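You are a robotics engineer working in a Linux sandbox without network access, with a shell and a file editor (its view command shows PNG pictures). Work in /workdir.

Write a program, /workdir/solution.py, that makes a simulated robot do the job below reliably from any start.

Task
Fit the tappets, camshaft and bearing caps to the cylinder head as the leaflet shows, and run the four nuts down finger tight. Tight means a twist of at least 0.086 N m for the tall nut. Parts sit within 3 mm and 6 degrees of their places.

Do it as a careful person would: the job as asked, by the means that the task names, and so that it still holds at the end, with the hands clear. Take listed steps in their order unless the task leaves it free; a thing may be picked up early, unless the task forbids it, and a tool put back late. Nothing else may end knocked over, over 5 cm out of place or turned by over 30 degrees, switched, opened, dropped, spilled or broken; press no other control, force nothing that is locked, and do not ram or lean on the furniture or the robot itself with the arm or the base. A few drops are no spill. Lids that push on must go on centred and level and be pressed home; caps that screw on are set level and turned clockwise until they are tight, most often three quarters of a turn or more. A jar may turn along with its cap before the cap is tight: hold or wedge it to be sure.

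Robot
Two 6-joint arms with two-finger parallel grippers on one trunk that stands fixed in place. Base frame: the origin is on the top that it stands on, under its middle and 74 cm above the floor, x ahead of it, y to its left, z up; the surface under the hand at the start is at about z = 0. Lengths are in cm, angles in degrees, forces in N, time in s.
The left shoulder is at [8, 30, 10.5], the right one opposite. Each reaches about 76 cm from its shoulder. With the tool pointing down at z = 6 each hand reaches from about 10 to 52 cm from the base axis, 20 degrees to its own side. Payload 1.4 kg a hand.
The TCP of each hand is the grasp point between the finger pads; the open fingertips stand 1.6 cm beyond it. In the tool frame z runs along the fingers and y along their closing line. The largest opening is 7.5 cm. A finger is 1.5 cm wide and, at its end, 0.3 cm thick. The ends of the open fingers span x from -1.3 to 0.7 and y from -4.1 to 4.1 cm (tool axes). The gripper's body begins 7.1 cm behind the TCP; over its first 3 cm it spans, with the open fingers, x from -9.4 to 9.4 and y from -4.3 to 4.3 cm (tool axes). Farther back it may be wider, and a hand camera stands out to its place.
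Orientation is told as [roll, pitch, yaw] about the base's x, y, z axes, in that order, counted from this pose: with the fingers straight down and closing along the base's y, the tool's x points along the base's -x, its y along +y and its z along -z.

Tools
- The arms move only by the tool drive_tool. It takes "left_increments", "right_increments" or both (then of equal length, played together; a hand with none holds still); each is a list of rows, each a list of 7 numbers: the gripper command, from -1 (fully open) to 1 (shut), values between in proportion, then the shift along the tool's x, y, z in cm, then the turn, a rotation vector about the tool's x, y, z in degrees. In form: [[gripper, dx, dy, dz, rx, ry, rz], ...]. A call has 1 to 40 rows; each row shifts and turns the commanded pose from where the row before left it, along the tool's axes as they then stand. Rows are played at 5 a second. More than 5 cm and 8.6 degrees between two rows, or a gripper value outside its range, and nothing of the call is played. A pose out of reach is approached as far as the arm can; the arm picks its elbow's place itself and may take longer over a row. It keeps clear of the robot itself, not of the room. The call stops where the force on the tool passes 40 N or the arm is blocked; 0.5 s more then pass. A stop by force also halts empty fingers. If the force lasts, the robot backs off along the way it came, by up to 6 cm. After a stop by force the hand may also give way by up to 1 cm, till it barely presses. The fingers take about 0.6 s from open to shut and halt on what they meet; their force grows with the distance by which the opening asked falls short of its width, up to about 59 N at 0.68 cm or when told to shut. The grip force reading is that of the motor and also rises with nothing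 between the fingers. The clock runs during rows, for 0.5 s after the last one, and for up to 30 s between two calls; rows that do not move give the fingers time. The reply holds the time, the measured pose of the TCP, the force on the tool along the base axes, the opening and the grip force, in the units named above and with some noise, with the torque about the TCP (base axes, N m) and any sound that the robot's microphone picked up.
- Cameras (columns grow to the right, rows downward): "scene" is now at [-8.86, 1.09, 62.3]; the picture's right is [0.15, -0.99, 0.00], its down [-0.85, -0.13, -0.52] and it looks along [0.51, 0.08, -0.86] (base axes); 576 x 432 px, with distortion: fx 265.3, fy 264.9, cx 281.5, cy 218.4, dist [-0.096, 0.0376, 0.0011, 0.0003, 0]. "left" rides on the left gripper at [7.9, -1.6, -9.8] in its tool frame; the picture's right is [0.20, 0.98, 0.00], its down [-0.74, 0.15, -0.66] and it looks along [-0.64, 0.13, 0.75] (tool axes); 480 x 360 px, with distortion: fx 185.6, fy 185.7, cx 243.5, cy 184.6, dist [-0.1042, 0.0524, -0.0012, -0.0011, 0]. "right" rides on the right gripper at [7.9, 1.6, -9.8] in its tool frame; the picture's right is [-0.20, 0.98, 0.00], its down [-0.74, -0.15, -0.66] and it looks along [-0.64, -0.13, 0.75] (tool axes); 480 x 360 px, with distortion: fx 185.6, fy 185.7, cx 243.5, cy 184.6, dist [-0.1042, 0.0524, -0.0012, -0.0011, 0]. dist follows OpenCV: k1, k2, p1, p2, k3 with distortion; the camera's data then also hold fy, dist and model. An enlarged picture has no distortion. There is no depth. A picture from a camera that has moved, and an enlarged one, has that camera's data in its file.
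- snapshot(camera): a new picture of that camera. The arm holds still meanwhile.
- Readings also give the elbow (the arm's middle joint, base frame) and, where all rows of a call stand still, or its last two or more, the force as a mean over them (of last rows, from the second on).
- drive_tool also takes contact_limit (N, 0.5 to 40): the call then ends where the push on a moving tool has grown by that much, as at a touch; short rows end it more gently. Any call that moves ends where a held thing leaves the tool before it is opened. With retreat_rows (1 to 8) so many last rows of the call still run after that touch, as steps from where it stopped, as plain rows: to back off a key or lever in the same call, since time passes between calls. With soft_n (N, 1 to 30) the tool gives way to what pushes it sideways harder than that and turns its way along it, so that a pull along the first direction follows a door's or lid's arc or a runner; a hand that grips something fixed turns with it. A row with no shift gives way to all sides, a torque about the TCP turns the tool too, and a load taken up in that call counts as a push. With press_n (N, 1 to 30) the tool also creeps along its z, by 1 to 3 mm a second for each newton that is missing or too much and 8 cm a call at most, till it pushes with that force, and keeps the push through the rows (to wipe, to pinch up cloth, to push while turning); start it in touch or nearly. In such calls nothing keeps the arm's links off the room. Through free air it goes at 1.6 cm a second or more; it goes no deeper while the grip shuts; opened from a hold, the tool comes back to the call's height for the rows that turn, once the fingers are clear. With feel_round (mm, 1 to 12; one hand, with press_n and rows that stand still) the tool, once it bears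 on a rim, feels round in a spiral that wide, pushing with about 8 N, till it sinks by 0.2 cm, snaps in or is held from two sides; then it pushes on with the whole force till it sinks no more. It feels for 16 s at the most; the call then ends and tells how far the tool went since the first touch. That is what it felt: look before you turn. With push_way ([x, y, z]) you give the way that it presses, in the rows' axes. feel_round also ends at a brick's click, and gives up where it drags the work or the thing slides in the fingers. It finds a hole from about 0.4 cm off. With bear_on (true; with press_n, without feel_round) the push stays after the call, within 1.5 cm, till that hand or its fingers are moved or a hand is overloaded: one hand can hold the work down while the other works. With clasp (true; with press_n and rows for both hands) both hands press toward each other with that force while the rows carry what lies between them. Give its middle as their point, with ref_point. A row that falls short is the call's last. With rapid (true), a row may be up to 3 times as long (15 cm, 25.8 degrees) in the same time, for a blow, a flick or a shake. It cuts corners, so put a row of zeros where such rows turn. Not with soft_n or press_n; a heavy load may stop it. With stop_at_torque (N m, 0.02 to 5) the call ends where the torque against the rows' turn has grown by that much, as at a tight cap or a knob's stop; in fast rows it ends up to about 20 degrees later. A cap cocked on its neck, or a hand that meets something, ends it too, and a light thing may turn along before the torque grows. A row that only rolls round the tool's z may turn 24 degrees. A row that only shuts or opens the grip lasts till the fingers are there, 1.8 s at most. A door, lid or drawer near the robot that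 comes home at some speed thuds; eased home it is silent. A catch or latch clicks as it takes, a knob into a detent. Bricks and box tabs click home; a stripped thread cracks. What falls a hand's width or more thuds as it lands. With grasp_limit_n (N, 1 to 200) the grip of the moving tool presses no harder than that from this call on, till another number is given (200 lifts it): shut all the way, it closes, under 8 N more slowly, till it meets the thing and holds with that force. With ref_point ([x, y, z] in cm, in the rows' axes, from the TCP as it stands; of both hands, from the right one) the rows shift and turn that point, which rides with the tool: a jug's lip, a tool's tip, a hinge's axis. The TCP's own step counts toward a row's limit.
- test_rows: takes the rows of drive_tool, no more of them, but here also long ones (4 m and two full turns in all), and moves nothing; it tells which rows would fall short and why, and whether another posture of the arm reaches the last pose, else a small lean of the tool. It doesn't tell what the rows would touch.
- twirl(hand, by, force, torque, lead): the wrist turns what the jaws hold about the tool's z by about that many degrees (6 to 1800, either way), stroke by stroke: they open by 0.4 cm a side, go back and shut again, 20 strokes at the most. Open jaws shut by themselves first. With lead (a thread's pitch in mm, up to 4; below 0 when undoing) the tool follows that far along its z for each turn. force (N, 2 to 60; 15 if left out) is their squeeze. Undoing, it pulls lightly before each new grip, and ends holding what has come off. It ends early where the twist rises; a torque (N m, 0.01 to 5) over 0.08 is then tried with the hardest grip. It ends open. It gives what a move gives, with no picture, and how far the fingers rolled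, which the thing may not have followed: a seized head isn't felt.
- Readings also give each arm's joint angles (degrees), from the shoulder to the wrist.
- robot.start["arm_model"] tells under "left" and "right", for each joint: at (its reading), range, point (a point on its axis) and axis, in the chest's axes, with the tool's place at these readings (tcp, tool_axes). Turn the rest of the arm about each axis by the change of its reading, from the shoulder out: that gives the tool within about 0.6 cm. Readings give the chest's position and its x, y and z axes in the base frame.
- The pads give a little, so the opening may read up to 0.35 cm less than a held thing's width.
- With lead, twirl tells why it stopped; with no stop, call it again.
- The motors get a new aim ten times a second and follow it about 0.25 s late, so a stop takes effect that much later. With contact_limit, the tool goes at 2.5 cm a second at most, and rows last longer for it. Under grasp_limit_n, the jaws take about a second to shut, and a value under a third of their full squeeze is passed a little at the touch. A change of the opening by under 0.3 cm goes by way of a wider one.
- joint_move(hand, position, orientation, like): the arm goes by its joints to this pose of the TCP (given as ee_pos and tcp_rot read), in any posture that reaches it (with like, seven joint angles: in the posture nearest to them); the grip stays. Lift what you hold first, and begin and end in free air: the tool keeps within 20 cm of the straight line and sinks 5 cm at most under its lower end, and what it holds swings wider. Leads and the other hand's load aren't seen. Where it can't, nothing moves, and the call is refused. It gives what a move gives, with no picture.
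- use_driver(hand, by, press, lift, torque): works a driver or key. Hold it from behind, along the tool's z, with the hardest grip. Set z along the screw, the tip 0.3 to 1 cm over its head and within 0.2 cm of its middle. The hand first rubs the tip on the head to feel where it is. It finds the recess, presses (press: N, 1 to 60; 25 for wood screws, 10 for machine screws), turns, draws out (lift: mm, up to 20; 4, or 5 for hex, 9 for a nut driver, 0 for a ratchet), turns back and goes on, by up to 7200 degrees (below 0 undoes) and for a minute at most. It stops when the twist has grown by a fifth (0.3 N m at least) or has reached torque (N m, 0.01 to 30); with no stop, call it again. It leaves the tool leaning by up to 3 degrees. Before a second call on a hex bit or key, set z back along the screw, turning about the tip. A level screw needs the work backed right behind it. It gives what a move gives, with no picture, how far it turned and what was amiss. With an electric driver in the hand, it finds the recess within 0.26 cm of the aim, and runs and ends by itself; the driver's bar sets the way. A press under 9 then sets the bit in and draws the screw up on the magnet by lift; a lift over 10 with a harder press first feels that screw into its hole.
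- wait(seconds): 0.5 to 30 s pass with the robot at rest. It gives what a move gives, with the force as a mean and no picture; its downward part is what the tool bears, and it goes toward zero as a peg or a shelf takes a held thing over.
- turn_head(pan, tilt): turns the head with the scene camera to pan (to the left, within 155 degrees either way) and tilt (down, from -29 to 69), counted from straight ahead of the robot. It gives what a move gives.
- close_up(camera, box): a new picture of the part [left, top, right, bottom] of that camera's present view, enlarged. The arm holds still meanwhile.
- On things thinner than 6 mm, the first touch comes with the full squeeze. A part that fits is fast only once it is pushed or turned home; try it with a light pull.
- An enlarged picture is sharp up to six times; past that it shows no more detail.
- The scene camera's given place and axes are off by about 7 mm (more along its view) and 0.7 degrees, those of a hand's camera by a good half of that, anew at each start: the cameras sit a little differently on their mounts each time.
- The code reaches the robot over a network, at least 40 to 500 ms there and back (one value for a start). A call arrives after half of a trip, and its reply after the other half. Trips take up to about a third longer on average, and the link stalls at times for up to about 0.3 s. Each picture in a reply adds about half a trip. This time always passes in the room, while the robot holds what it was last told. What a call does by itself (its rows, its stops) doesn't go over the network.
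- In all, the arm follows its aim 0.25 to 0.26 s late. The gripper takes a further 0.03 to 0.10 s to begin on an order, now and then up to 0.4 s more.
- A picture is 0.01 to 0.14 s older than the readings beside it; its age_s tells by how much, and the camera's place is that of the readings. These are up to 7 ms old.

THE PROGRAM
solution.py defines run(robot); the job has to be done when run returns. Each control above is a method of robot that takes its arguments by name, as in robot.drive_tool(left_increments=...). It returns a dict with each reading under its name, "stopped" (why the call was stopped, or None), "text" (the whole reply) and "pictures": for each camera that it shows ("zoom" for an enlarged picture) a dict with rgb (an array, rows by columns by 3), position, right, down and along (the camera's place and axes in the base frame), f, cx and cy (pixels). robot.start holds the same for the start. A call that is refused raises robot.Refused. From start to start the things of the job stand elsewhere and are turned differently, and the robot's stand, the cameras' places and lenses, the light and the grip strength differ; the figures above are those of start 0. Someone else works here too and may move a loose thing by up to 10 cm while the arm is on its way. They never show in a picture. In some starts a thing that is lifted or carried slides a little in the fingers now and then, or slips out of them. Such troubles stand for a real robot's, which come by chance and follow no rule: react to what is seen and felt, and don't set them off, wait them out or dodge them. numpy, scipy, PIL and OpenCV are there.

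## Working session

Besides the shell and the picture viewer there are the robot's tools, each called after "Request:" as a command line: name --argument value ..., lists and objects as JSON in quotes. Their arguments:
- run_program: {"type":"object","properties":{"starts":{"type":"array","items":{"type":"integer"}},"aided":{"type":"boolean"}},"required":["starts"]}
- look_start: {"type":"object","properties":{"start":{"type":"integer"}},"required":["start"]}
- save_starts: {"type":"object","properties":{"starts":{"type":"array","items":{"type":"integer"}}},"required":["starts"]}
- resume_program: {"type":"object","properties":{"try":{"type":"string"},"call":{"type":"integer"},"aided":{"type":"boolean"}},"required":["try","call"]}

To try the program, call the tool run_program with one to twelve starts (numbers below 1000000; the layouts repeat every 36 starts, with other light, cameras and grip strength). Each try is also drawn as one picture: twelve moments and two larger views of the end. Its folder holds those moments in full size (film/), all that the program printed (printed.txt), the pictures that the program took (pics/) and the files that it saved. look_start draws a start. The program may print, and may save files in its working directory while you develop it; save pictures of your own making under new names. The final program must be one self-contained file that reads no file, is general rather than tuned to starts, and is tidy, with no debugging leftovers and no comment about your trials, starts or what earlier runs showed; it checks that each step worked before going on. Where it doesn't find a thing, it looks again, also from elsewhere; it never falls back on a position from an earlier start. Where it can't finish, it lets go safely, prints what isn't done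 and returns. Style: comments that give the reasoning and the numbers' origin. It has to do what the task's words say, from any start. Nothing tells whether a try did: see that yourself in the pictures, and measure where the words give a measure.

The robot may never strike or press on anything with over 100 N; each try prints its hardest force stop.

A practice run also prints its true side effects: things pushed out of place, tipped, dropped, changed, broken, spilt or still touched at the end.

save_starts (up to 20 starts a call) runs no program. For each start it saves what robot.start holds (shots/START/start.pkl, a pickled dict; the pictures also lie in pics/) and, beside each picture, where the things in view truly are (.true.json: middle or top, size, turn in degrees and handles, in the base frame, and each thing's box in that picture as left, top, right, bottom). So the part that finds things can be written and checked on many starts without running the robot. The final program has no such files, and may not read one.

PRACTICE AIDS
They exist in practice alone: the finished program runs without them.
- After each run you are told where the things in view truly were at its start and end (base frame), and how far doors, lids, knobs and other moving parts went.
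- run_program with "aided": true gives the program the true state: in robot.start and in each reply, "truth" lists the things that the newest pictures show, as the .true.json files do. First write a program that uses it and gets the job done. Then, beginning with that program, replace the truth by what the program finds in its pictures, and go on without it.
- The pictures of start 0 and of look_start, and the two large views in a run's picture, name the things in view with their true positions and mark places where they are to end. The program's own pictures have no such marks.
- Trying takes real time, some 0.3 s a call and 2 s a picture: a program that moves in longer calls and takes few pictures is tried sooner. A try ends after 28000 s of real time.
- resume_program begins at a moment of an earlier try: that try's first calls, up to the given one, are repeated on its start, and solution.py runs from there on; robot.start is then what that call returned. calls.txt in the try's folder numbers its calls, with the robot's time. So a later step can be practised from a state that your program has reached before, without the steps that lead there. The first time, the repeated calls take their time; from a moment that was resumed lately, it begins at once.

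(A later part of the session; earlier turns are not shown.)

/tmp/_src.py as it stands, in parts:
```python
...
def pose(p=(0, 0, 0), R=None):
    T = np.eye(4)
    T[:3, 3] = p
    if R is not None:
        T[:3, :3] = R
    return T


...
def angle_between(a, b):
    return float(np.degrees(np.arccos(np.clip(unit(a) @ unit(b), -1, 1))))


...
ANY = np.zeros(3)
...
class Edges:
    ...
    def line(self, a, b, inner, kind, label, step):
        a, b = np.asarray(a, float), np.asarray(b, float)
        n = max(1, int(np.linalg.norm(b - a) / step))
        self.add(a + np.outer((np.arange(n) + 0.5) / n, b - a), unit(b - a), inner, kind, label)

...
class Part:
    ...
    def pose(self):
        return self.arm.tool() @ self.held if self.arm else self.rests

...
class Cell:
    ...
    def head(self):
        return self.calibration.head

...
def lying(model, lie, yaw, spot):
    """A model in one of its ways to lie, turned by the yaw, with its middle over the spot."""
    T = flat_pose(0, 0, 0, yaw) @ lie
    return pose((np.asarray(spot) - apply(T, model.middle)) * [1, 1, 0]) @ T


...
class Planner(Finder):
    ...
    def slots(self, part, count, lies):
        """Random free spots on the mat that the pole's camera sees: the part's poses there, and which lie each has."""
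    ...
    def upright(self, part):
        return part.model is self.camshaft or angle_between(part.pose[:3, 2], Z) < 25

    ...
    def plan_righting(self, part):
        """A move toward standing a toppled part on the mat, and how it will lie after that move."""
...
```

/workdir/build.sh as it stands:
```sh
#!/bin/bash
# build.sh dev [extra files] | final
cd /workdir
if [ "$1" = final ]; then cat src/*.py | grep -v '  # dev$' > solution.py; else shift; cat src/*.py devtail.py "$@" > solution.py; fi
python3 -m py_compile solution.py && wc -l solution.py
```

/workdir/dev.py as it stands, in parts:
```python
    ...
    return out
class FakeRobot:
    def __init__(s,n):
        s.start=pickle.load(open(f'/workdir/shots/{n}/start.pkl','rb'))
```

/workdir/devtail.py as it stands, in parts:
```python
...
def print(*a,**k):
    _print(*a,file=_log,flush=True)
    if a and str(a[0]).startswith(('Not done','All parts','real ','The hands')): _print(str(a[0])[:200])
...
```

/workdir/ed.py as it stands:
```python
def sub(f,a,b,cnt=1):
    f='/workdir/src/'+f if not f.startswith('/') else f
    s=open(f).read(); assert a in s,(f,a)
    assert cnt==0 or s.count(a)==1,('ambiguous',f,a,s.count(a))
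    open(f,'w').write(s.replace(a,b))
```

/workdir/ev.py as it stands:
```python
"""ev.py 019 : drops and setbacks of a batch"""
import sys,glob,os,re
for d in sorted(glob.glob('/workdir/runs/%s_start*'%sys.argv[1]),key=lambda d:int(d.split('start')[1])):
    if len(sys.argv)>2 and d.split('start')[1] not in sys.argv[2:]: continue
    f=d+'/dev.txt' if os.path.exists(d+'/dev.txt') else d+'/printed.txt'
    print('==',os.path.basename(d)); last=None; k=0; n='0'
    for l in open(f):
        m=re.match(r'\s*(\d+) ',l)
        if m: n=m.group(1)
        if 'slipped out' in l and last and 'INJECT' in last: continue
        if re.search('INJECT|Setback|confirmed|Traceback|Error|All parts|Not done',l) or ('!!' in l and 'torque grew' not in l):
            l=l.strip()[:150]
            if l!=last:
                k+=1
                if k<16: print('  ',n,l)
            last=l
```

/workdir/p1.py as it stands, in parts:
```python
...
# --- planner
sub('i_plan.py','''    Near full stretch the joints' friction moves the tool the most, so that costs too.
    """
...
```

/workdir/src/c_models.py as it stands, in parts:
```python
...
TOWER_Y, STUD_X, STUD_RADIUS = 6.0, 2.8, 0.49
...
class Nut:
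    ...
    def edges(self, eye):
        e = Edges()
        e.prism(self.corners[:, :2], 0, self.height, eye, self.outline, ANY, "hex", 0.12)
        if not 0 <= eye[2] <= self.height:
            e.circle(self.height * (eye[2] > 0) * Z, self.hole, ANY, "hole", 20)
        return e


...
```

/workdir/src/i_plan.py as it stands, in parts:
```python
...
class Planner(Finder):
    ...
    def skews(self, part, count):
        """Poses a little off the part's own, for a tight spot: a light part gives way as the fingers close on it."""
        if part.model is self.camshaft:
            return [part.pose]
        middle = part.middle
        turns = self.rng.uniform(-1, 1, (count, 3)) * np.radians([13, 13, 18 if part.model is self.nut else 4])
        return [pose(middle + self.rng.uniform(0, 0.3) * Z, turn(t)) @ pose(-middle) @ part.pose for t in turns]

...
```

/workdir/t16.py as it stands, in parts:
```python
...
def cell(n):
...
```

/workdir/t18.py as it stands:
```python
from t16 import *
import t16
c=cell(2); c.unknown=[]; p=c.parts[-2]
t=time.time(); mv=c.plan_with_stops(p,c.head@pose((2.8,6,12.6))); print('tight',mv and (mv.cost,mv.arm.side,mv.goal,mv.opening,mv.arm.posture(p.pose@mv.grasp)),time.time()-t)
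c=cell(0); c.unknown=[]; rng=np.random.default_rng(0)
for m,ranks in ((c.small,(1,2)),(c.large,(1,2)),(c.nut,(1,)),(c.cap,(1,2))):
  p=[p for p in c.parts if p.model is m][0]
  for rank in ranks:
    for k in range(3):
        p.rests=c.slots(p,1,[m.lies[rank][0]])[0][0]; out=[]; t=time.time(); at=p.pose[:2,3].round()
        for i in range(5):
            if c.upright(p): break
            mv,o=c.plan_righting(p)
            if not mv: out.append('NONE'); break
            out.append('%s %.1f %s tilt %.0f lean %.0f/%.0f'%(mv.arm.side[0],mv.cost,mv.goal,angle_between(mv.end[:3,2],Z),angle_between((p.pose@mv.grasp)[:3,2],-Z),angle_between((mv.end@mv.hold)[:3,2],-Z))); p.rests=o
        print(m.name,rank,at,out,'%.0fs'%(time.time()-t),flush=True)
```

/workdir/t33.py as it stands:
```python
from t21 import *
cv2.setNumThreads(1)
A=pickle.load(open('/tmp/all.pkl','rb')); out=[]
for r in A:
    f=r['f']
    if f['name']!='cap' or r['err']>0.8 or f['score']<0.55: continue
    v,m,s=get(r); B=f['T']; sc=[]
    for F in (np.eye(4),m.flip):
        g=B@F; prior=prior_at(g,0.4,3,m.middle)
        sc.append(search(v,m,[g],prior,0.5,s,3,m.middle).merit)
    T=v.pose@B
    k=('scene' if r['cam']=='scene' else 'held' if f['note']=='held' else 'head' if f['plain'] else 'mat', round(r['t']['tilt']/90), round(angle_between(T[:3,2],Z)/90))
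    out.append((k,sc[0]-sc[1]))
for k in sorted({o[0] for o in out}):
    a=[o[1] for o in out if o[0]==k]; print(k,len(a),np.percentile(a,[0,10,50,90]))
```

```bash
cd /workdir && python3 - <<'EOF'
from ed import sub
sub('c_models.py','''        if not 0 <= eye[2] <= self.height:
            for x in (-STUD_X, STUD_X):''','''        if eye[2] < 0:
            for x in (-self.arch, self.arch):
                e.line((x, 0.1 - b, 0), (x, b - 0.1, 0), X, ANY, "groove", 0.15)
        if not 0 <= eye[2] <= self.height:
            for x in (-STUD_X, STUD_X):''')
EOF
sed -i 's/^class FakeRobot:/class FakeRobot:\n    def test_rows(s,**k): return {"text":""}/' dev.py
python3 t33.py & python3 t18.py; wait
```

```text
tight (np.float64(6.823746167122963), 'right', np.int64(0), 2.5, array([ 39.23, -42.2 , 163.32,  16.89,  95.54,  19.38])) 1.090907096862793
small tappet 1 [29. 39.] ['l 5.9 38 tilt 18 lean 30/43'] 6s
small tappet 1 [ 20. -23.] ['r 5.6 22 tilt 18 lean 30/43'] 6s
small tappet 1 [ 32. -38.] ['r 5.9 1 tilt 10 lean 42/38'] 10s
('head', 0, 0) 26 [0.04 0.05 0.11 0.17]
('held', 0, 0) 52 [0.01 0.08 0.1  0.14]
('held', 1, 1) 1 [0.12 0.12 0.12 0.12]
('mat', 0, 0) 48 [0.04 0.07 0.09 0.12]
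('mat', 1, 1) 2 [0.14 0.14 0.17 0.2 ]
('scene', 0, 0) 143 [0.04 0.1  0.17 0.19]
('scene', 0, 2) 2 [-0.17 -0.16 -0.15 -0.14]
('scene', 1, 1) 1 [0.17 0.17 0.17 0.17]
small tappet 2 [ 38. -40.] ['r 13.3 None tilt 90 lean 42/50', 'l 5.8 86 tilt 18 lean 36/36'] 20s
small tappet 2 [ 8. -7.] ['r 12.9 None tilt 90 lean 42/50', 'l 5.7 90 tilt 10 lean 42/38'] 20s
small tappet 2 [ 21. -17.] ['l 13.0 None tilt 90 lean 42/50', 'r 5.6 8 tilt 10 lean 36/44'] 18s
large tappet 1 [18. 23.] ['l 5.8 112 tilt 18 lean 33/42'] 6s
large tappet 1 [ 28. -15.] ['r 5.8 8 tilt 10 lean 36/44'] 7s
large tappet 1 [14. -9.] ['l 6.3 77 tilt 10 lean 42/40'] 9s
large tappet 2 [18. 38.] ['l 12.4 None tilt 90 lean 42/50', 'r 5.6 86 tilt 10 lean 36/44'] 16s
large tappet 2 [ 17. -31.] ['r 12.7 None tilt 90 lean 42/50', 'l 5.7 18 tilt 10 lean 42/38'] 18s
large tappet 2 [ 25. -24.] ['l 12.4 None tilt 90 lean 48/42', 'l 5.6 29 tilt 10 lean 36/44'] 18s
nut 1 [34. 27.] ['l 5.9 18 tilt 10 lean 42/38'] 4s
nut 1 [20. 22.] ['r 5.9 11 tilt 162 lean 36/36'] 4s
nut 1 [ 34. -25.] ['r 6.0 102 tilt 170 lean 36/46'] 4sTraceback (most recent call last):
  File "/workdir/t18.py", line 10, in <module>
    p.rests=c.slots(p,1,[m.lies[rank][0]])[0][0]; out=[]; t=time.time(); at=p.pose[:2,3].round()
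            ~~~~~~~~~~~~~~~~~~~~~~~~~~~~~~~~~^^^
IndexError: index 0 is out of bounds for axis 0 with size 0
```

```bash
cd /workdir && cat > t34.py <<'EOF'
from t16 import *
c=cell(int(sys.argv[1])); c.unknown=[]
def tryit(m,T,label):
    p=[p for p in c.parts if p.model is m][0]; keep=p.rests; p.rests=T; out=[]; t=time.time()
    for i in range(5):
        if c.upright(p): break
        mv,o=c.plan_righting(p)
        if not mv: out.append('NONE'); break
        out.append('%s %.1f op %.1f %s tilt %.0f lean %.0f/%.0f'%(mv.arm.side[0],mv.cost,mv.opening,mv.goal,angle_between(mv.end[:3,2],Z),angle_between((p.pose@mv.grasp)[:3,2],-Z),angle_between((mv.end@mv.hold)[:3,2],-Z))); p.rests=o
    print(m.name,label,out,'%.0fs'%(time.time()-t),flush=True); p.rests=keep
for yaw in (90,50,0):
    tryit(c.large,c.head@lying(c.large,c.large.lies[1][0],yaw,(7.9,1,0)),'gap %d'%yaw)
tryit(c.large,c.head@pose((0,2.4,6))@c.large.flip,'inverted in bore')
tryit(c.large,c.head@lying(c.large,c.large.lies[1][0],90,(-7.5,0,0)),'by plate')
tryit(c.nut,c.head@lying(c.nut,c.nut.lies[1][0],90,(-7.1,0,0)),'by plate')
tryit(c.nut,c.head@lying(c.nut,c.nut.lies[1][0],0,(-7.1,0,0)),'by plate')
for rank in (1,2): tryit(c.cap,c.slots(c.parts[0],30,[c.cap.lies[rank][0]])[0][0],'rank %d'%rank)
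EOF
python3 t34.py 0 > /tmp/o1 & python3 t34.py 1 > /tmp/o2; wait; cat /tmp/o1 /tmp/o2
```

```text
large tappet gap 90 ['l 3.7 op 4.2 87 tilt 90 lean 12/24', 'r 7.2 op 4.5 56 tilt 26 lean 35/50'] 18s
large tappet gap 50 ['NONE'] 35s
large tappet gap 0 ['l 9.9 op 4.5 None tilt 90 lean 12/12', 'l 5.5 op 4.5 69 tilt 10 lean 36/44'] 24s
large tappet inverted in bore ['r 11.3 op 3.7 None tilt 90 lean 45/30', 'r 5.6 op 4.5 35 tilt 18 lean 36/36'] 64s
large tappet by plate ['l 4.1 op 4.2 24 tilt 90 lean 30/30', 'l 5.7 op 4.5 23 tilt 10 lean 36/44'] 12s
nut by plate ['r 6.3 op 3.5 56 tilt 162 lean 42/30'] 4s
nut by plate ['r 4.6 op 3.0 1 tilt 90 lean 12/12', 'r 5.6 op 3.5 71 tilt 170 lean 36/44'] 6s
cap rank 1 ['l 7.8 op 3.4 24 tilt 37 lean 8/53'] 0s
cap rank 2 ['l 9.4 op 3.8 43 tilt 119 lean 22/63', 'l 7.4 op 3.4 17 tilt 37 lean 0/53'] 1s
large tappet gap 90 ['l 3.9 op 4.2 81 tilt 90 lean 12/0', 'l 5.9 op 4.5 112 tilt 10 lean 36/44'] 14s
large tappet gap 50 ['NONE'] 36s
large tappet gap 0 ['l 9.9 op 4.5 None tilt 90 lean 12/12', 'r 5.8 op 4.5 33 tilt 10 lean 42/38'] 30s
large tappet inverted in bore ['r 11.3 op 3.7 None tilt 90 lean 45/30', 'r 5.7 op 4.5 97 tilt 18 lean 36/36'] 64s
large tappet by plate ['r 4.1 op 4.2 9 tilt 90 lean 30/30', 'r 5.7 op 4.5 53 tilt 10 lean 36/44'] 11s
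nut by plate ['l 6.3 op 3.5 55 tilt 170 lean 36/44'] 4s
nut by plate ['l 4.4 op 3.0 80 tilt 90 lean 30/30', 'l 6.8 op 3.5 22 tilt 18 lean 36/36'] 6s
cap rank 1 ['r 7.7 op 3.4 47 tilt 37 lean 0/53'] 0s
cap rank 2 ['l 7.9 op 3.8 113 tilt 119 lean 0/61', 'l 7.5 op 3.4 26 tilt 37 lean 0/53'] 1s
```

```bash
cd /workdir && python3 - <<'EOF'
from ed import sub
sub('i_plan.py','18 if part.model is self.nut else 4','4 if part.model is self.cap else 18')
EOF
./build.sh dev && python3 -m pyflakes solution.py 2>/dev/null | head
```

```text
2648 solution.py
```

Request:
run_program --starts '[12,13,14,15,17,18,0,5]' --aided true

```text
start 12: the program ran to its end; ended at 1704 s after 1011 calls; force stops 0; side effects: none; picture: runs/020_start12/film.png
truly, at the start (base frame, cm): small black tappet middle [12.4, 1.8, 1.3], turned 75.0 degrees; large bright tappet middle [32.8, -26.7, 1.3], turned 26.0 degrees; large bright tappet middle [41.5, 21.5, 1.3], turned -151.0 degrees; small black tappet middle [30.9, 46.6, 1.3], turned 167.0 degrees; bearing cap middle [33.4, 33.4, 0.9], turned -79.0 degrees; bearing cap middle [16.1, 11.6, 0.9], turned -3.0 degrees; camshaft middle [49.9, 7.5, 2.0], turned -91.0 degrees; tall nut middle [32.7, 39.0, 0.7], turned -158.0 degrees; tall nut middle [30.3, 27.7, 0.7], turned -169.0 degrees; tall nut middle [45.4, -23.2, 0.7], turned 39.0 degrees; tall nut middle [49.1, -11.2, 0.7], turned 73.0 degrees; leaflet middle [65.3, 4.6, 13.3], turned -94.0 degrees
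truly, at the end (base frame, cm): small black tappet middle [31.0, -4.3, 7.3], turned 46.0 degrees; large bright tappet middle [31.0, 2.9, 7.3], turned 72.0 degrees; large bright tappet middle [31.0, 7.7, 7.3], turned 170.0 degrees; small black tappet middle [31.0, 14.9, 7.3], turned 92.0 degrees; bearing cap middle [31.0, 11.3, 10.9], turned -90.0 degrees; bearing cap middle [31.0, -0.8, 10.9], turned -90.0 degrees; camshaft middle [31.0, 6.6, 10.0], turned -90.0 degrees; tall nut middle [28.2, 11.3, 12.5], turned 75.0 degrees; tall nut middle [33.8, 11.3, 12.5], turned 133.0 degrees; tall nut middle [28.2, -0.7, 12.5], turned 73.0 degrees; tall nut middle [33.8, -0.7, 12.5], turned 74.0 degrees
All parts are fitted and the four nuts are tight.
real 2381 cpu 52

start 13: the program ran to its end; ended at 1816 s after 798 calls; force stops 0; side effects: none; picture: runs/020_start13/film.png
truly, at the start (base frame, cm): small black tappet middle [40.2, -27.9, 1.3], turned -128.0 degrees; large bright tappet middle [44.9, -21.1, 1.3], turned -17.0 degrees; large bright tappet middle [24.5, 42.7, 1.3], turned 106.0 degrees; small black tappet middle [18.6, 13.8, 1.3], turned 124.0 degrees; bearing cap middle [42.1, 30.8, 0.9], turned 83.0 degrees; bearing cap middle [14.1, 8.5, 0.9], turned -178.0 degrees; camshaft middle [44.0, 5.7, 3.7], turned -90.0 degrees; tall nut middle [20.9, 26.4, 0.7], turned 176.0 degrees; tall nut middle [38.4, 44.2, 0.7], turned -30.0 degrees; tall nut middle [37.0, -17.5, 0.7], turned 139.0 degrees; tall nut middle [43.6, -15.8, 0.7], turned -159.0 degrees; leaflet middle [64.6, 6.3, 13.3], turned -92.0 degrees
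truly, at the end (base frame, cm): small black tappet middle [31.0, -4.3, 7.3], turned -82.0 degrees; large bright tappet middle [31.0, 2.9, 7.3], turned 17.0 degrees; large bright tappet middle [31.0, 7.7, 7.3], turned 31.0 degrees; small black tappet middle [31.0, 14.9, 7.3], turned 140.0 degrees; bearing cap middle [42.1, 30.8, 0.9], turned 83.0 degrees; bearing cap middle [14.1, 8.5, 0.9], turned -178.0 degrees; camshaft middle [39.3, 3.6, 2.1], turned -91.0 degrees; tall nut middle [20.9, 26.4, 0.7], turned 176.0 degrees; tall nut middle [38.4, 44.2, 0.7], turned -30.0 degrees; tall nut middle [37.0, -17.5, 0.7], turned 139.0 degrees; tall nut middle [43.6, -15.8, 0.7], turned -159.0 degrees
Not done: the camshaft is not fitted; the cap at -6.0 cm is not fitted; the cap at 6.0 cm is not fitted; the nut at -2.8, -6.0 cm is not fitted; the nut at -2.8, 6.0 cm is not fitted; the nut at 2.8, 
real 2834 cpu 986

start 14: the program ran to its end; ended at 1722 s after 1027 calls; force stops 0; side effects: none; picture: runs/020_start14/film.png
truly, at the start (base frame, cm): small black tappet middle [17.3, -49.1, 1.3], turned 6.0 degrees; large bright tappet middle [32.9, -52.7, 1.3], turned -14.0 degrees; large bright tappet middle [28.2, 26.1, 1.3], turned 57.0 degrees; small black tappet middle [0.5, 14.4, 1.3], turned -112.0 degrees; bearing cap middle [25.6, 15.0, 0.9], turned 114.0 degrees; bearing cap middle [25.1, -38.0, 0.9], turned -58.0 degrees; camshaft middle [34.0, -14.3, 3.7], turned -90.0 degrees; tall nut middle [40.0, 7.0, 0.7], turned 58.0 degrees; tall nut middle [32.4, 2.9, 0.7], turned 64.0 degrees; tall nut middle [6.8, -12.3, 0.7], turned -83.0 degrees; tall nut middle [37.5, -39.1, 0.7], turned 135.0 degrees; leaflet middle [55.9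, -15.4, 13.3], turned -93.0 degrees
truly, at the end (base frame, cm): small black tappet middle [21.0, -5.1, 7.3], turned 141.0 degrees; large bright tappet middle [21.0, -17.1, 7.3], turned 77.0 degrees; large bright tappet middle [21.0, -12.3, 7.3], turned -18.0 degrees; small black tappet middle [21.0, -24.3, 7.3], turned 97.0 degrees; bearing cap middle [20.9, -8.7, 10.9], turned 90.0 degrees; bearing cap middle [21.0, -20.8, 10.9], turned -90.0 degrees; camshaft middle [21.0, -13.4, 10.0], turned -90.0 degrees; tall nut middle [18.2, -20.7, 12.5], turned 17.0 degrees; tall nut middle [18.2, -8.7, 12.5], turned 15.0 degrees; tall nut middle [23.8, -20.7, 12.5], turned -163.0 degrees; tall nut middle [23.8, -8.7, 12.5], turned -164.0 degrees; leaflet middle [55.9, -15.4, 13.3], turned -93.0 degrees
All parts are fitted and the four nuts are tight.
real 2308 cpu 52

start 15: the program ran to its end; ended at 2012 s after 919 calls; force stops 0; side effects: none; picture: runs/020_start15/film.png
truly, at the start (base frame, cm): small black tappet middle [42.2, -55.4, 1.3], turned -21.0 degrees; large bright tappet middle [55.0, -46.7, 1.3], turned 172.0 degrees; large bright tappet middle [13.0, 13.3, 1.3], turned -154.0 degrees; small black tappet middle [47.9, 23.2, 1.3], turned -141.0 degrees; bearing cap middle [13.4, -4.7, 0.9], turned -57.0 degrees; bearing cap middle [19.3, -14.7, 0.9], turned 18.0 degrees; camshaft middle [44.0, -14.3, 3.7], turned -90.0 degrees; tall nut middle [47.6, 14.4, 0.7], turned 18.0 degrees; tall nut middle [33.2, 18.0, 0.7], turned 29.0 degrees; tall nut middle [50.1, -29.2, 0.7], turned 151.0 degrees; tall nut middle [13.8, -47.4, 0.7], turned 62.0 degrees; leaflet middle [66.0, -15.8, 13.3], turned -93.0 degrees
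truly, at the end (base frame, cm): small black tappet middle [31.0, -24.3, 7.3], turned -6.0 degrees; large bright tappet middle [31.0, -12.3, 7.3], turned -128.0 degrees; large bright tappet middle [31.0, -17.1, 7.3], turned 146.0 degrees; small black tappet middle [31.0, -5.1, 7.3], turned 174.0 degrees; bearing cap middle [31.0, -8.7, 10.9], turned -90.0 degrees; bearing cap middle [30.9, -20.7, 10.9], turned -90.0 degrees; camshaft middle [31.0, -13.4, 10.0], turned -90.0 degrees; tall nut middle [33.8, -8.7, 12.5], turned -44.0 degrees; tall nut middle [28.2, -8.7, 12.5], turned -45.0 degrees; tall nut middle [33.8, -20.7, 12.5], turned 136.0 degrees; tall nut middle [28.2, -20.7, 12.5], turned 136.0 degrees
All parts are fitted and the four nuts are tight.
real 2670 cpu 46

start 17: the program ran to its end; ended at 388 s after 403 calls; force stops 0; side effects: vg tappet3 is still touched; picture: runs/020_start17/film.png
truly, at the start (base frame, cm): large bright tappet middle [55.1, -28.3, 1.3], turned -79.0 degrees; large bright tappet middle [14.7, 9.3, 1.3], turned 20.0 degrees; small black tappet middle [-4.4, -12.7, 1.3], turned 97.0 degrees; bearing cap middle [29.8, 12.6, 0.9], turned 161.0 degrees; bearing cap middle [54.9, -19.3, 0.9], turned -134.0 degrees; camshaft middle [17.8, -22.4, 2.0], turned 123.0 degrees; tall nut middle [22.4, 7.0, 0.7], turned -169.0 degrees; tall nut middle [18.4, 5.4, 0.7], turned -133.0 degrees; tall nut middle [30.1, -35.7, 0.7], turned -65.0 degrees; tall nut middle [54.4, -49.3, 0.7], turned 34.0 degrees; leaflet middle [61.7, -2.0, 13.3], turned -44.0 degrees
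truly, at the end (base frame, cm): small black tappet middle [39.1, -23.6, 7.3], turned -157.0 degrees; large bright tappet middle [34.0, -18.5, 7.3], turned -64.0 degrees; large bright tappet middle [30.6, -15.1, 7.3], turned -39.0 degrees; small black tappet middle [0.3, -8.7, 10.9], turned 86.0 degrees; bearing cap middle [29.8, 12.6, 0.9], turned 161.0 degrees; bearing cap middle [54.9, -19.3, 0.9], turned -134.0 degrees; camshaft middle [17.8, -22.4, 2.0], turned 123.0 degrees; tall nut middle [22.4, 7.0, 0.7], turned -169.0 degrees; tall nut middle [18.4, 5.4, 0.7], turned -133.0 degrees; tall nut middle [30.1, -35.7, 0.7], turned -65.0 degrees; tall nut middle [54.4, -49.3, 0.7], turned 34.0 degrees
The hands could not be drawn back: the right arm was stopped on its way.
Not done: the small tappet at 9.6 cm is not fitted; the camshaft is not fitted; the cap at -6.0 cm is not fitted; the cap at 6.0 cm is not fitted; the nut at -2.8, -6.0 cm is not fitted; the nut at -2
real 611 cpu 54

start 18: the program ran to its end; ended at 1687 s after 1010 calls; force stops 0; side effects: none; picture: runs/020_start18/film.png
truly, at the start (base frame, cm): small black tappet middle [13.6, -20.9, 1.3], turned -71.0 degrees; large bright tappet middle [37.5, -24.7, 1.3], turned -145.0 degrees; large bright tappet middle [15.6, -7.0, 1.3], turned 160.0 degrees; small black tappet middle [41.8, 14.2, 1.3], turned -132.0 degrees; bearing cap middle [36.8, 31.0, 0.9], turned 101.0 degrees; bearing cap middle [48.1, -39.2, 0.9], turned -77.0 degrees; camshaft middle [44.0, -4.3, 3.7], turned -90.0 degrees; tall nut middle [19.0, 24.3, 0.7], turned -64.0 degrees; tall nut middle [46.8, 37.4, 0.7], turned 75.0 degrees; tall nut middle [21.1, -9.3, 0.7], turned -48.0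 degrees; tall nut middle [29.1, -25.2, 0.7], turned 174.0 degrees; leaflet middle [62.5, 1.4, 13.3], turned -93.0 degrees
truly, at the end (base frame, cm): small black tappet middle [31.0, -14.3, 7.3], turned -25.0 degrees; large bright tappet middle [31.0, -7.1, 7.3], turned -100.0 degrees; large bright tappet middle [31.0, -2.3, 7.3], turned 175.0 degrees; small black tappet middle [31.0, 4.9, 7.3], turned -148.0 degrees; bearing cap middle [31.0, 1.3, 10.9], turned 90.0 degrees; bearing cap middle [30.9, -10.8, 10.9], turned -90.0 degrees; camshaft middle [31.0, -3.3, 10.0], turned -90.0 degrees; tall nut middle [33.8, -10.7, 12.5], turned -104.0 degrees; tall nut middle [28.2, 1.3, 12.5], turned 17.0 degrees; tall nut middle [33.8, 1.3, 12.5], turned -105.0 degrees; tall nut middle [28.2, -10.7, 12.5], turned -163.0 degrees
All parts are fitted and the four nuts are tight.
real 2349 cpu 45

start 0: the program ran to its end; ended at 2038 s after 1026 calls; force stops 0; side effects: none; picture: runs/020_start0/film.png
truly, at the start (base frame, cm): small black tappet middle [30.5, -31.6, 1.3], turned 115.0 degrees; large bright tappet middle [40.4, -19.7, 1.3], turned 8.0 degrees; small black tappet middle [45.5, 30.3, 1.3], turned -165.0 degrees; bearing cap middle [16.4, 13.5, 0.9], turned 9.0 degrees; bearing cap middle [44.7, -34.1, 0.9], turned -100.0 degrees; camshaft middle [44.0, 5.7, 3.7], turned -90.0 degrees; tall nut middle [33.2, 26.0, 0.7], turned 112.0 degrees; tall nut middle [21.5, 31.1, 0.7], turned -91.0 degrees; tall nut middle [37.2, -14.6, 0.7], turned -3.0 degrees; tall nut middle [17.3, -1.7, 0.7], turned 81.0 degrees; leaflet middle [61.8, 1.2, 13.3], turned -87.0 degrees
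truly, at the end (base frame, cm): small black tappet middle [31.0, -4.3, 7.3], turned 166.0 degrees; large bright tappet middle [31.0, 2.9, 7.3], turned 37.0 degrees; large bright tappet middle [31.0, 7.7, 7.3], turned 124.0 degrees; small black tappet middle [31.0, 14.9, 7.3], turned 150.0 degrees; bearing cap middle [30.9, 11.3, 10.9], turned 90.0 degrees; bearing cap middle [31.0, -0.8, 10.9], turned -90.0 degrees; camshaft middle [31.0, 6.6, 10.0], turned -90.0 degrees; tall nut middle [33.8, 11.3, 12.5], turned 15.0 degrees; tall nut middle [28.2, 11.3, 12.5], turned 134.0 degrees; tall nut middle [28.2, -0.7, 12.5], turned 11.0 degrees; tall nut middle [33.8, -0.7, 12.5], turned 70.0 degrees
All parts are fitted and the four nuts are tight.
real 2701 cpu 49

start 5: the program ran to its end; ended at 1846 s after 999 calls; force stops 0; side effects: none; picture: runs/020_start5/film.png
truly, at the start (base frame, cm): small black tappet middle [44.3, -33.3, 1.3], turned 21.0 degrees; large bright tappet middle [15.2, -25.1, 1.3], turned 40.0 degrees; large bright tappet middle [39.8, 23.9, 1.3], turned -177.0 degrees; small black tappet middle [47.6, 23.8, 1.3], turned -73.0 degrees; bearing cap middle [18.0, -10.6, 0.9], turned 70.0 degrees; bearing cap middle [34.0, -26.6, 0.9], turned -28.0 degrees; camshaft middle [41.9, 12.4, 2.1], turned -27.0 degrees; tall nut middle [39.6, 36.0, 0.7], turned 134.0 degrees; tall nut middle [30.1, 27.1, 0.7], turned 113.0 degrees; tall nut middle [23.9, -30.9, 0.7], turned 82.0 degrees; tall nut middle [50.8, -23.0, 0.7], turned -167.0 degrees; leaflet middle [64.5, -4.1, 13.3], turned -90.0 degrees
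truly, at the end (base frame, cm): small black tappet middle [31.0, -14.3, 7.3], turned 66.0 degrees; large bright tappet middle [31.0, -7.1, 7.3], turned 86.0 degrees; large bright tappet middle [31.0, -2.3, 7.3], turned 151.0 degrees; small black tappet middle [31.0, 4.9, 7.3], turned -103.0 degrees; bearing cap middle [30.9, 1.3, 10.9], turned 90.0 degrees; bearing cap middle [31.0, -10.7, 10.9], turned -90.0 degrees; camshaft middle [31.0, -3.3, 10.0], turned -90.0 degrees; tall nut middle [33.8, 1.3, 12.5], turned 73.0 degrees; tall nut middle [28.2, 1.3, 12.5], turned 73.0 degrees; tall nut middle [28.2, -10.7, 12.5], turned 76.0 degrees; tall nut middle [33.8, -10.7, 12.5], turned -104.0 degrees
All parts are fitted and the four nuts are tight.
real 2411 cpu 47
```

```bash
cd /workdir && python3 ev.py 020
```

```text
== 020_start0
   107 Setback: a small tappet is not where it should be.
   1025 All parts are fitted and the four nuts are tight.
== 020_start5
   998 All parts are fitted and the four nuts are tight.
== 020_start12
   58 Setback: a large tappet is not where it should be.
   1010 All parts are fitted and the four nuts are tight.
== 020_start13
   162 Setback: the hand met something at the small tappet.
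   200 200 !! ['stopped in row 8 (left hand): the held thing left the tool; the commanded pose is now the measured one']
   200 Setback: a part slipped out of the fingers.
   216 Setback: no hand can bring the camshaft.
   320 Setback: a camshaft is not to be found.
   798 Not done: the camshaft is not fitted; the cap at -6.0 cm is not fitted; the cap at 6.0 cm is not fitted; the nut at -2.8, -6.0 cm is not fitted; the n
== 020_start14
   166 166 !! ['right hand out of reach, approached as far as the arm can: row 29 (row 29: the arm would meet the other arm; short by 1.9 cm and 3.0 degrees)
   166 Setback: the right arm was stopped on its way.
   167 167 !! ['right hand out of reach, approached as far as the arm can: row 5 (row 5: the arm would meet the other arm; short by 0.4 cm and 1.0 degrees)']
   173 173 !! ['right hand out of reach, approached as far as the arm can: row 30 (row 30: the arm would meet the other arm; short by 2.7 cm and 4.0 degrees)
   173 Setback: the right arm was stopped on its way.
   174 174 !! ['right hand out of reach, approached as far as the arm can: row 2 (row 2: the arm would meet the other arm; short by 0.3 cm and 1.0 degrees)']
   183 183 !! ['right hand out of reach, approached as far as the arm can: row 29 (row 29: the arm would meet the other arm; short by 0.9 cm and 0.0 degrees)
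   183 Setback: the right arm was stopped on its way.
   184 184 !! ['right hand out of reach, approached as far as the arm can: row 3 (row 3: the arm would meet the other arm; short by 1.4 cm and 2.0 degrees)']
   293 Setback: a cap is not where it should be.
   1026 All parts are fitted and the four nuts are tight.
== 020_start15
   918 All parts are fitted and the four nuts are tight.
== 020_start17
   165 165 !! ["right hand out of reach, approached as far as the arm can: row 16 (row 16: the arm would meet the robot's body; short by 1.9 cm and 6.0 degre
   165 Setback: the right arm was stopped on its way.
   199 199 !! ["right hand out of reach, approached as far as the arm can: row 16 (row 16: the arm would meet the robot's body; short by 1.9 cm and 6.0 degre
   199 Setback: the right arm was stopped on its way.
   200 200 !! ["right hand out of reach, approached as far as the arm can: row 1 (row 1: the arm would meet the robot's body; short by 0.6 cm and 1.0 degrees
   234 Setback: a small tappet is not where it should be.
   266 266 !! ["right hand out of reach, approached as far as the arm can: row 16 (row 16: the arm would meet the robot's body; short by 1.9 cm and 6.0 degre
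   266 Setback: the right arm was stopped on its way.
   336 336 !! ["right hand out of reach, approached as far as the arm can: row 16 (row 16: the arm would meet the robot's body; short by 1.8 cm and 5.0 degre
   336 Setback: the right arm was stopped on its way.
   337 337 !! ["right hand out of reach, approached as far as the arm can: row 5 (row 5: the arm would meet the robot's body; short by 0.8 cm and 2.0 degrees
   380 380 !! ["right hand out of reach, approached as far as the arm can: row 3 (row 3: the arm would meet the robot's body; short by 1.9 cm and 3.0 degrees
   380 Setback: the right arm was stopped on its way.
   384 384 !! ["right hand out of reach, approached as far as the arm can: row 1 (row 1: the arm would meet the robot's body; short by 0.8 cm and 5.0 degrees
   384 Setback: the right arm was stopped on its way.
== 020_start18
   1009 All parts are fitted and the four nuts are tight.
```

```bash
cd /workdir && ls && wc -l src/*.py && cat build.sh
```

```text
__pycache__
ba0.py
build.sh
cal0.py
conv.py
cs0.py
dev.py
devrec.py
devtail.py
e1.py
e10.py
e11.py
e2.py
e3.py
e4.py
e5.py
e6.py
e7.py
e8.py
e9.py
ed.py
ev.py
explib.py
fing0.py
fing1.py
fing2.py
fric0.py
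headfit.py
hf2.py
inj.py
kin0.py
mont.py
p1.py
parfit.py
pics
refl.py
rl.py
runs
shots
showfits.py
solution.py
src
src_019
st.py
start0
t0.py
t1.py
t10.py
t11.py
t12.py
t13.py
t14.py
t15.py
t16.py
t17.py
t18.py
t19.py
t2.py
t20.py
t21.py
t22.py
t23.py
t24.py
t25.py
t26.py
t27.py
t28.py
t29.py
t3.py
t30.py
t31.py
t32.py
t33.py
t34.py
t4.py
t5.py
t6.py
t7.py
t8.py
t9.py
v
   158 src/a_geom.py
   284 src/b_vision.py
   351 src/c_models.py
   103 src/d_chain.py
   330 src/e_arm.py
   121 src/f_eyes.py
   219 src/g_cell.py
   275 src/h_find.py
   147 src/i_plan.py
   226 src/j_job.py
   113 src/k_nuts.py
   122 src/l_seek.py
   136 src/m_run.py
  2585 total
#!/bin/bash
# build.sh dev [extra files] | final
cd /workdir
if [ "$1" = final ]; then cat src/*.py | grep -v '  # dev$' > solution.py; else shift; cat src/*.py devtail.py "$@" > solution.py; fi
python3 -m py_compile solution.py && wc -l solution.py
```

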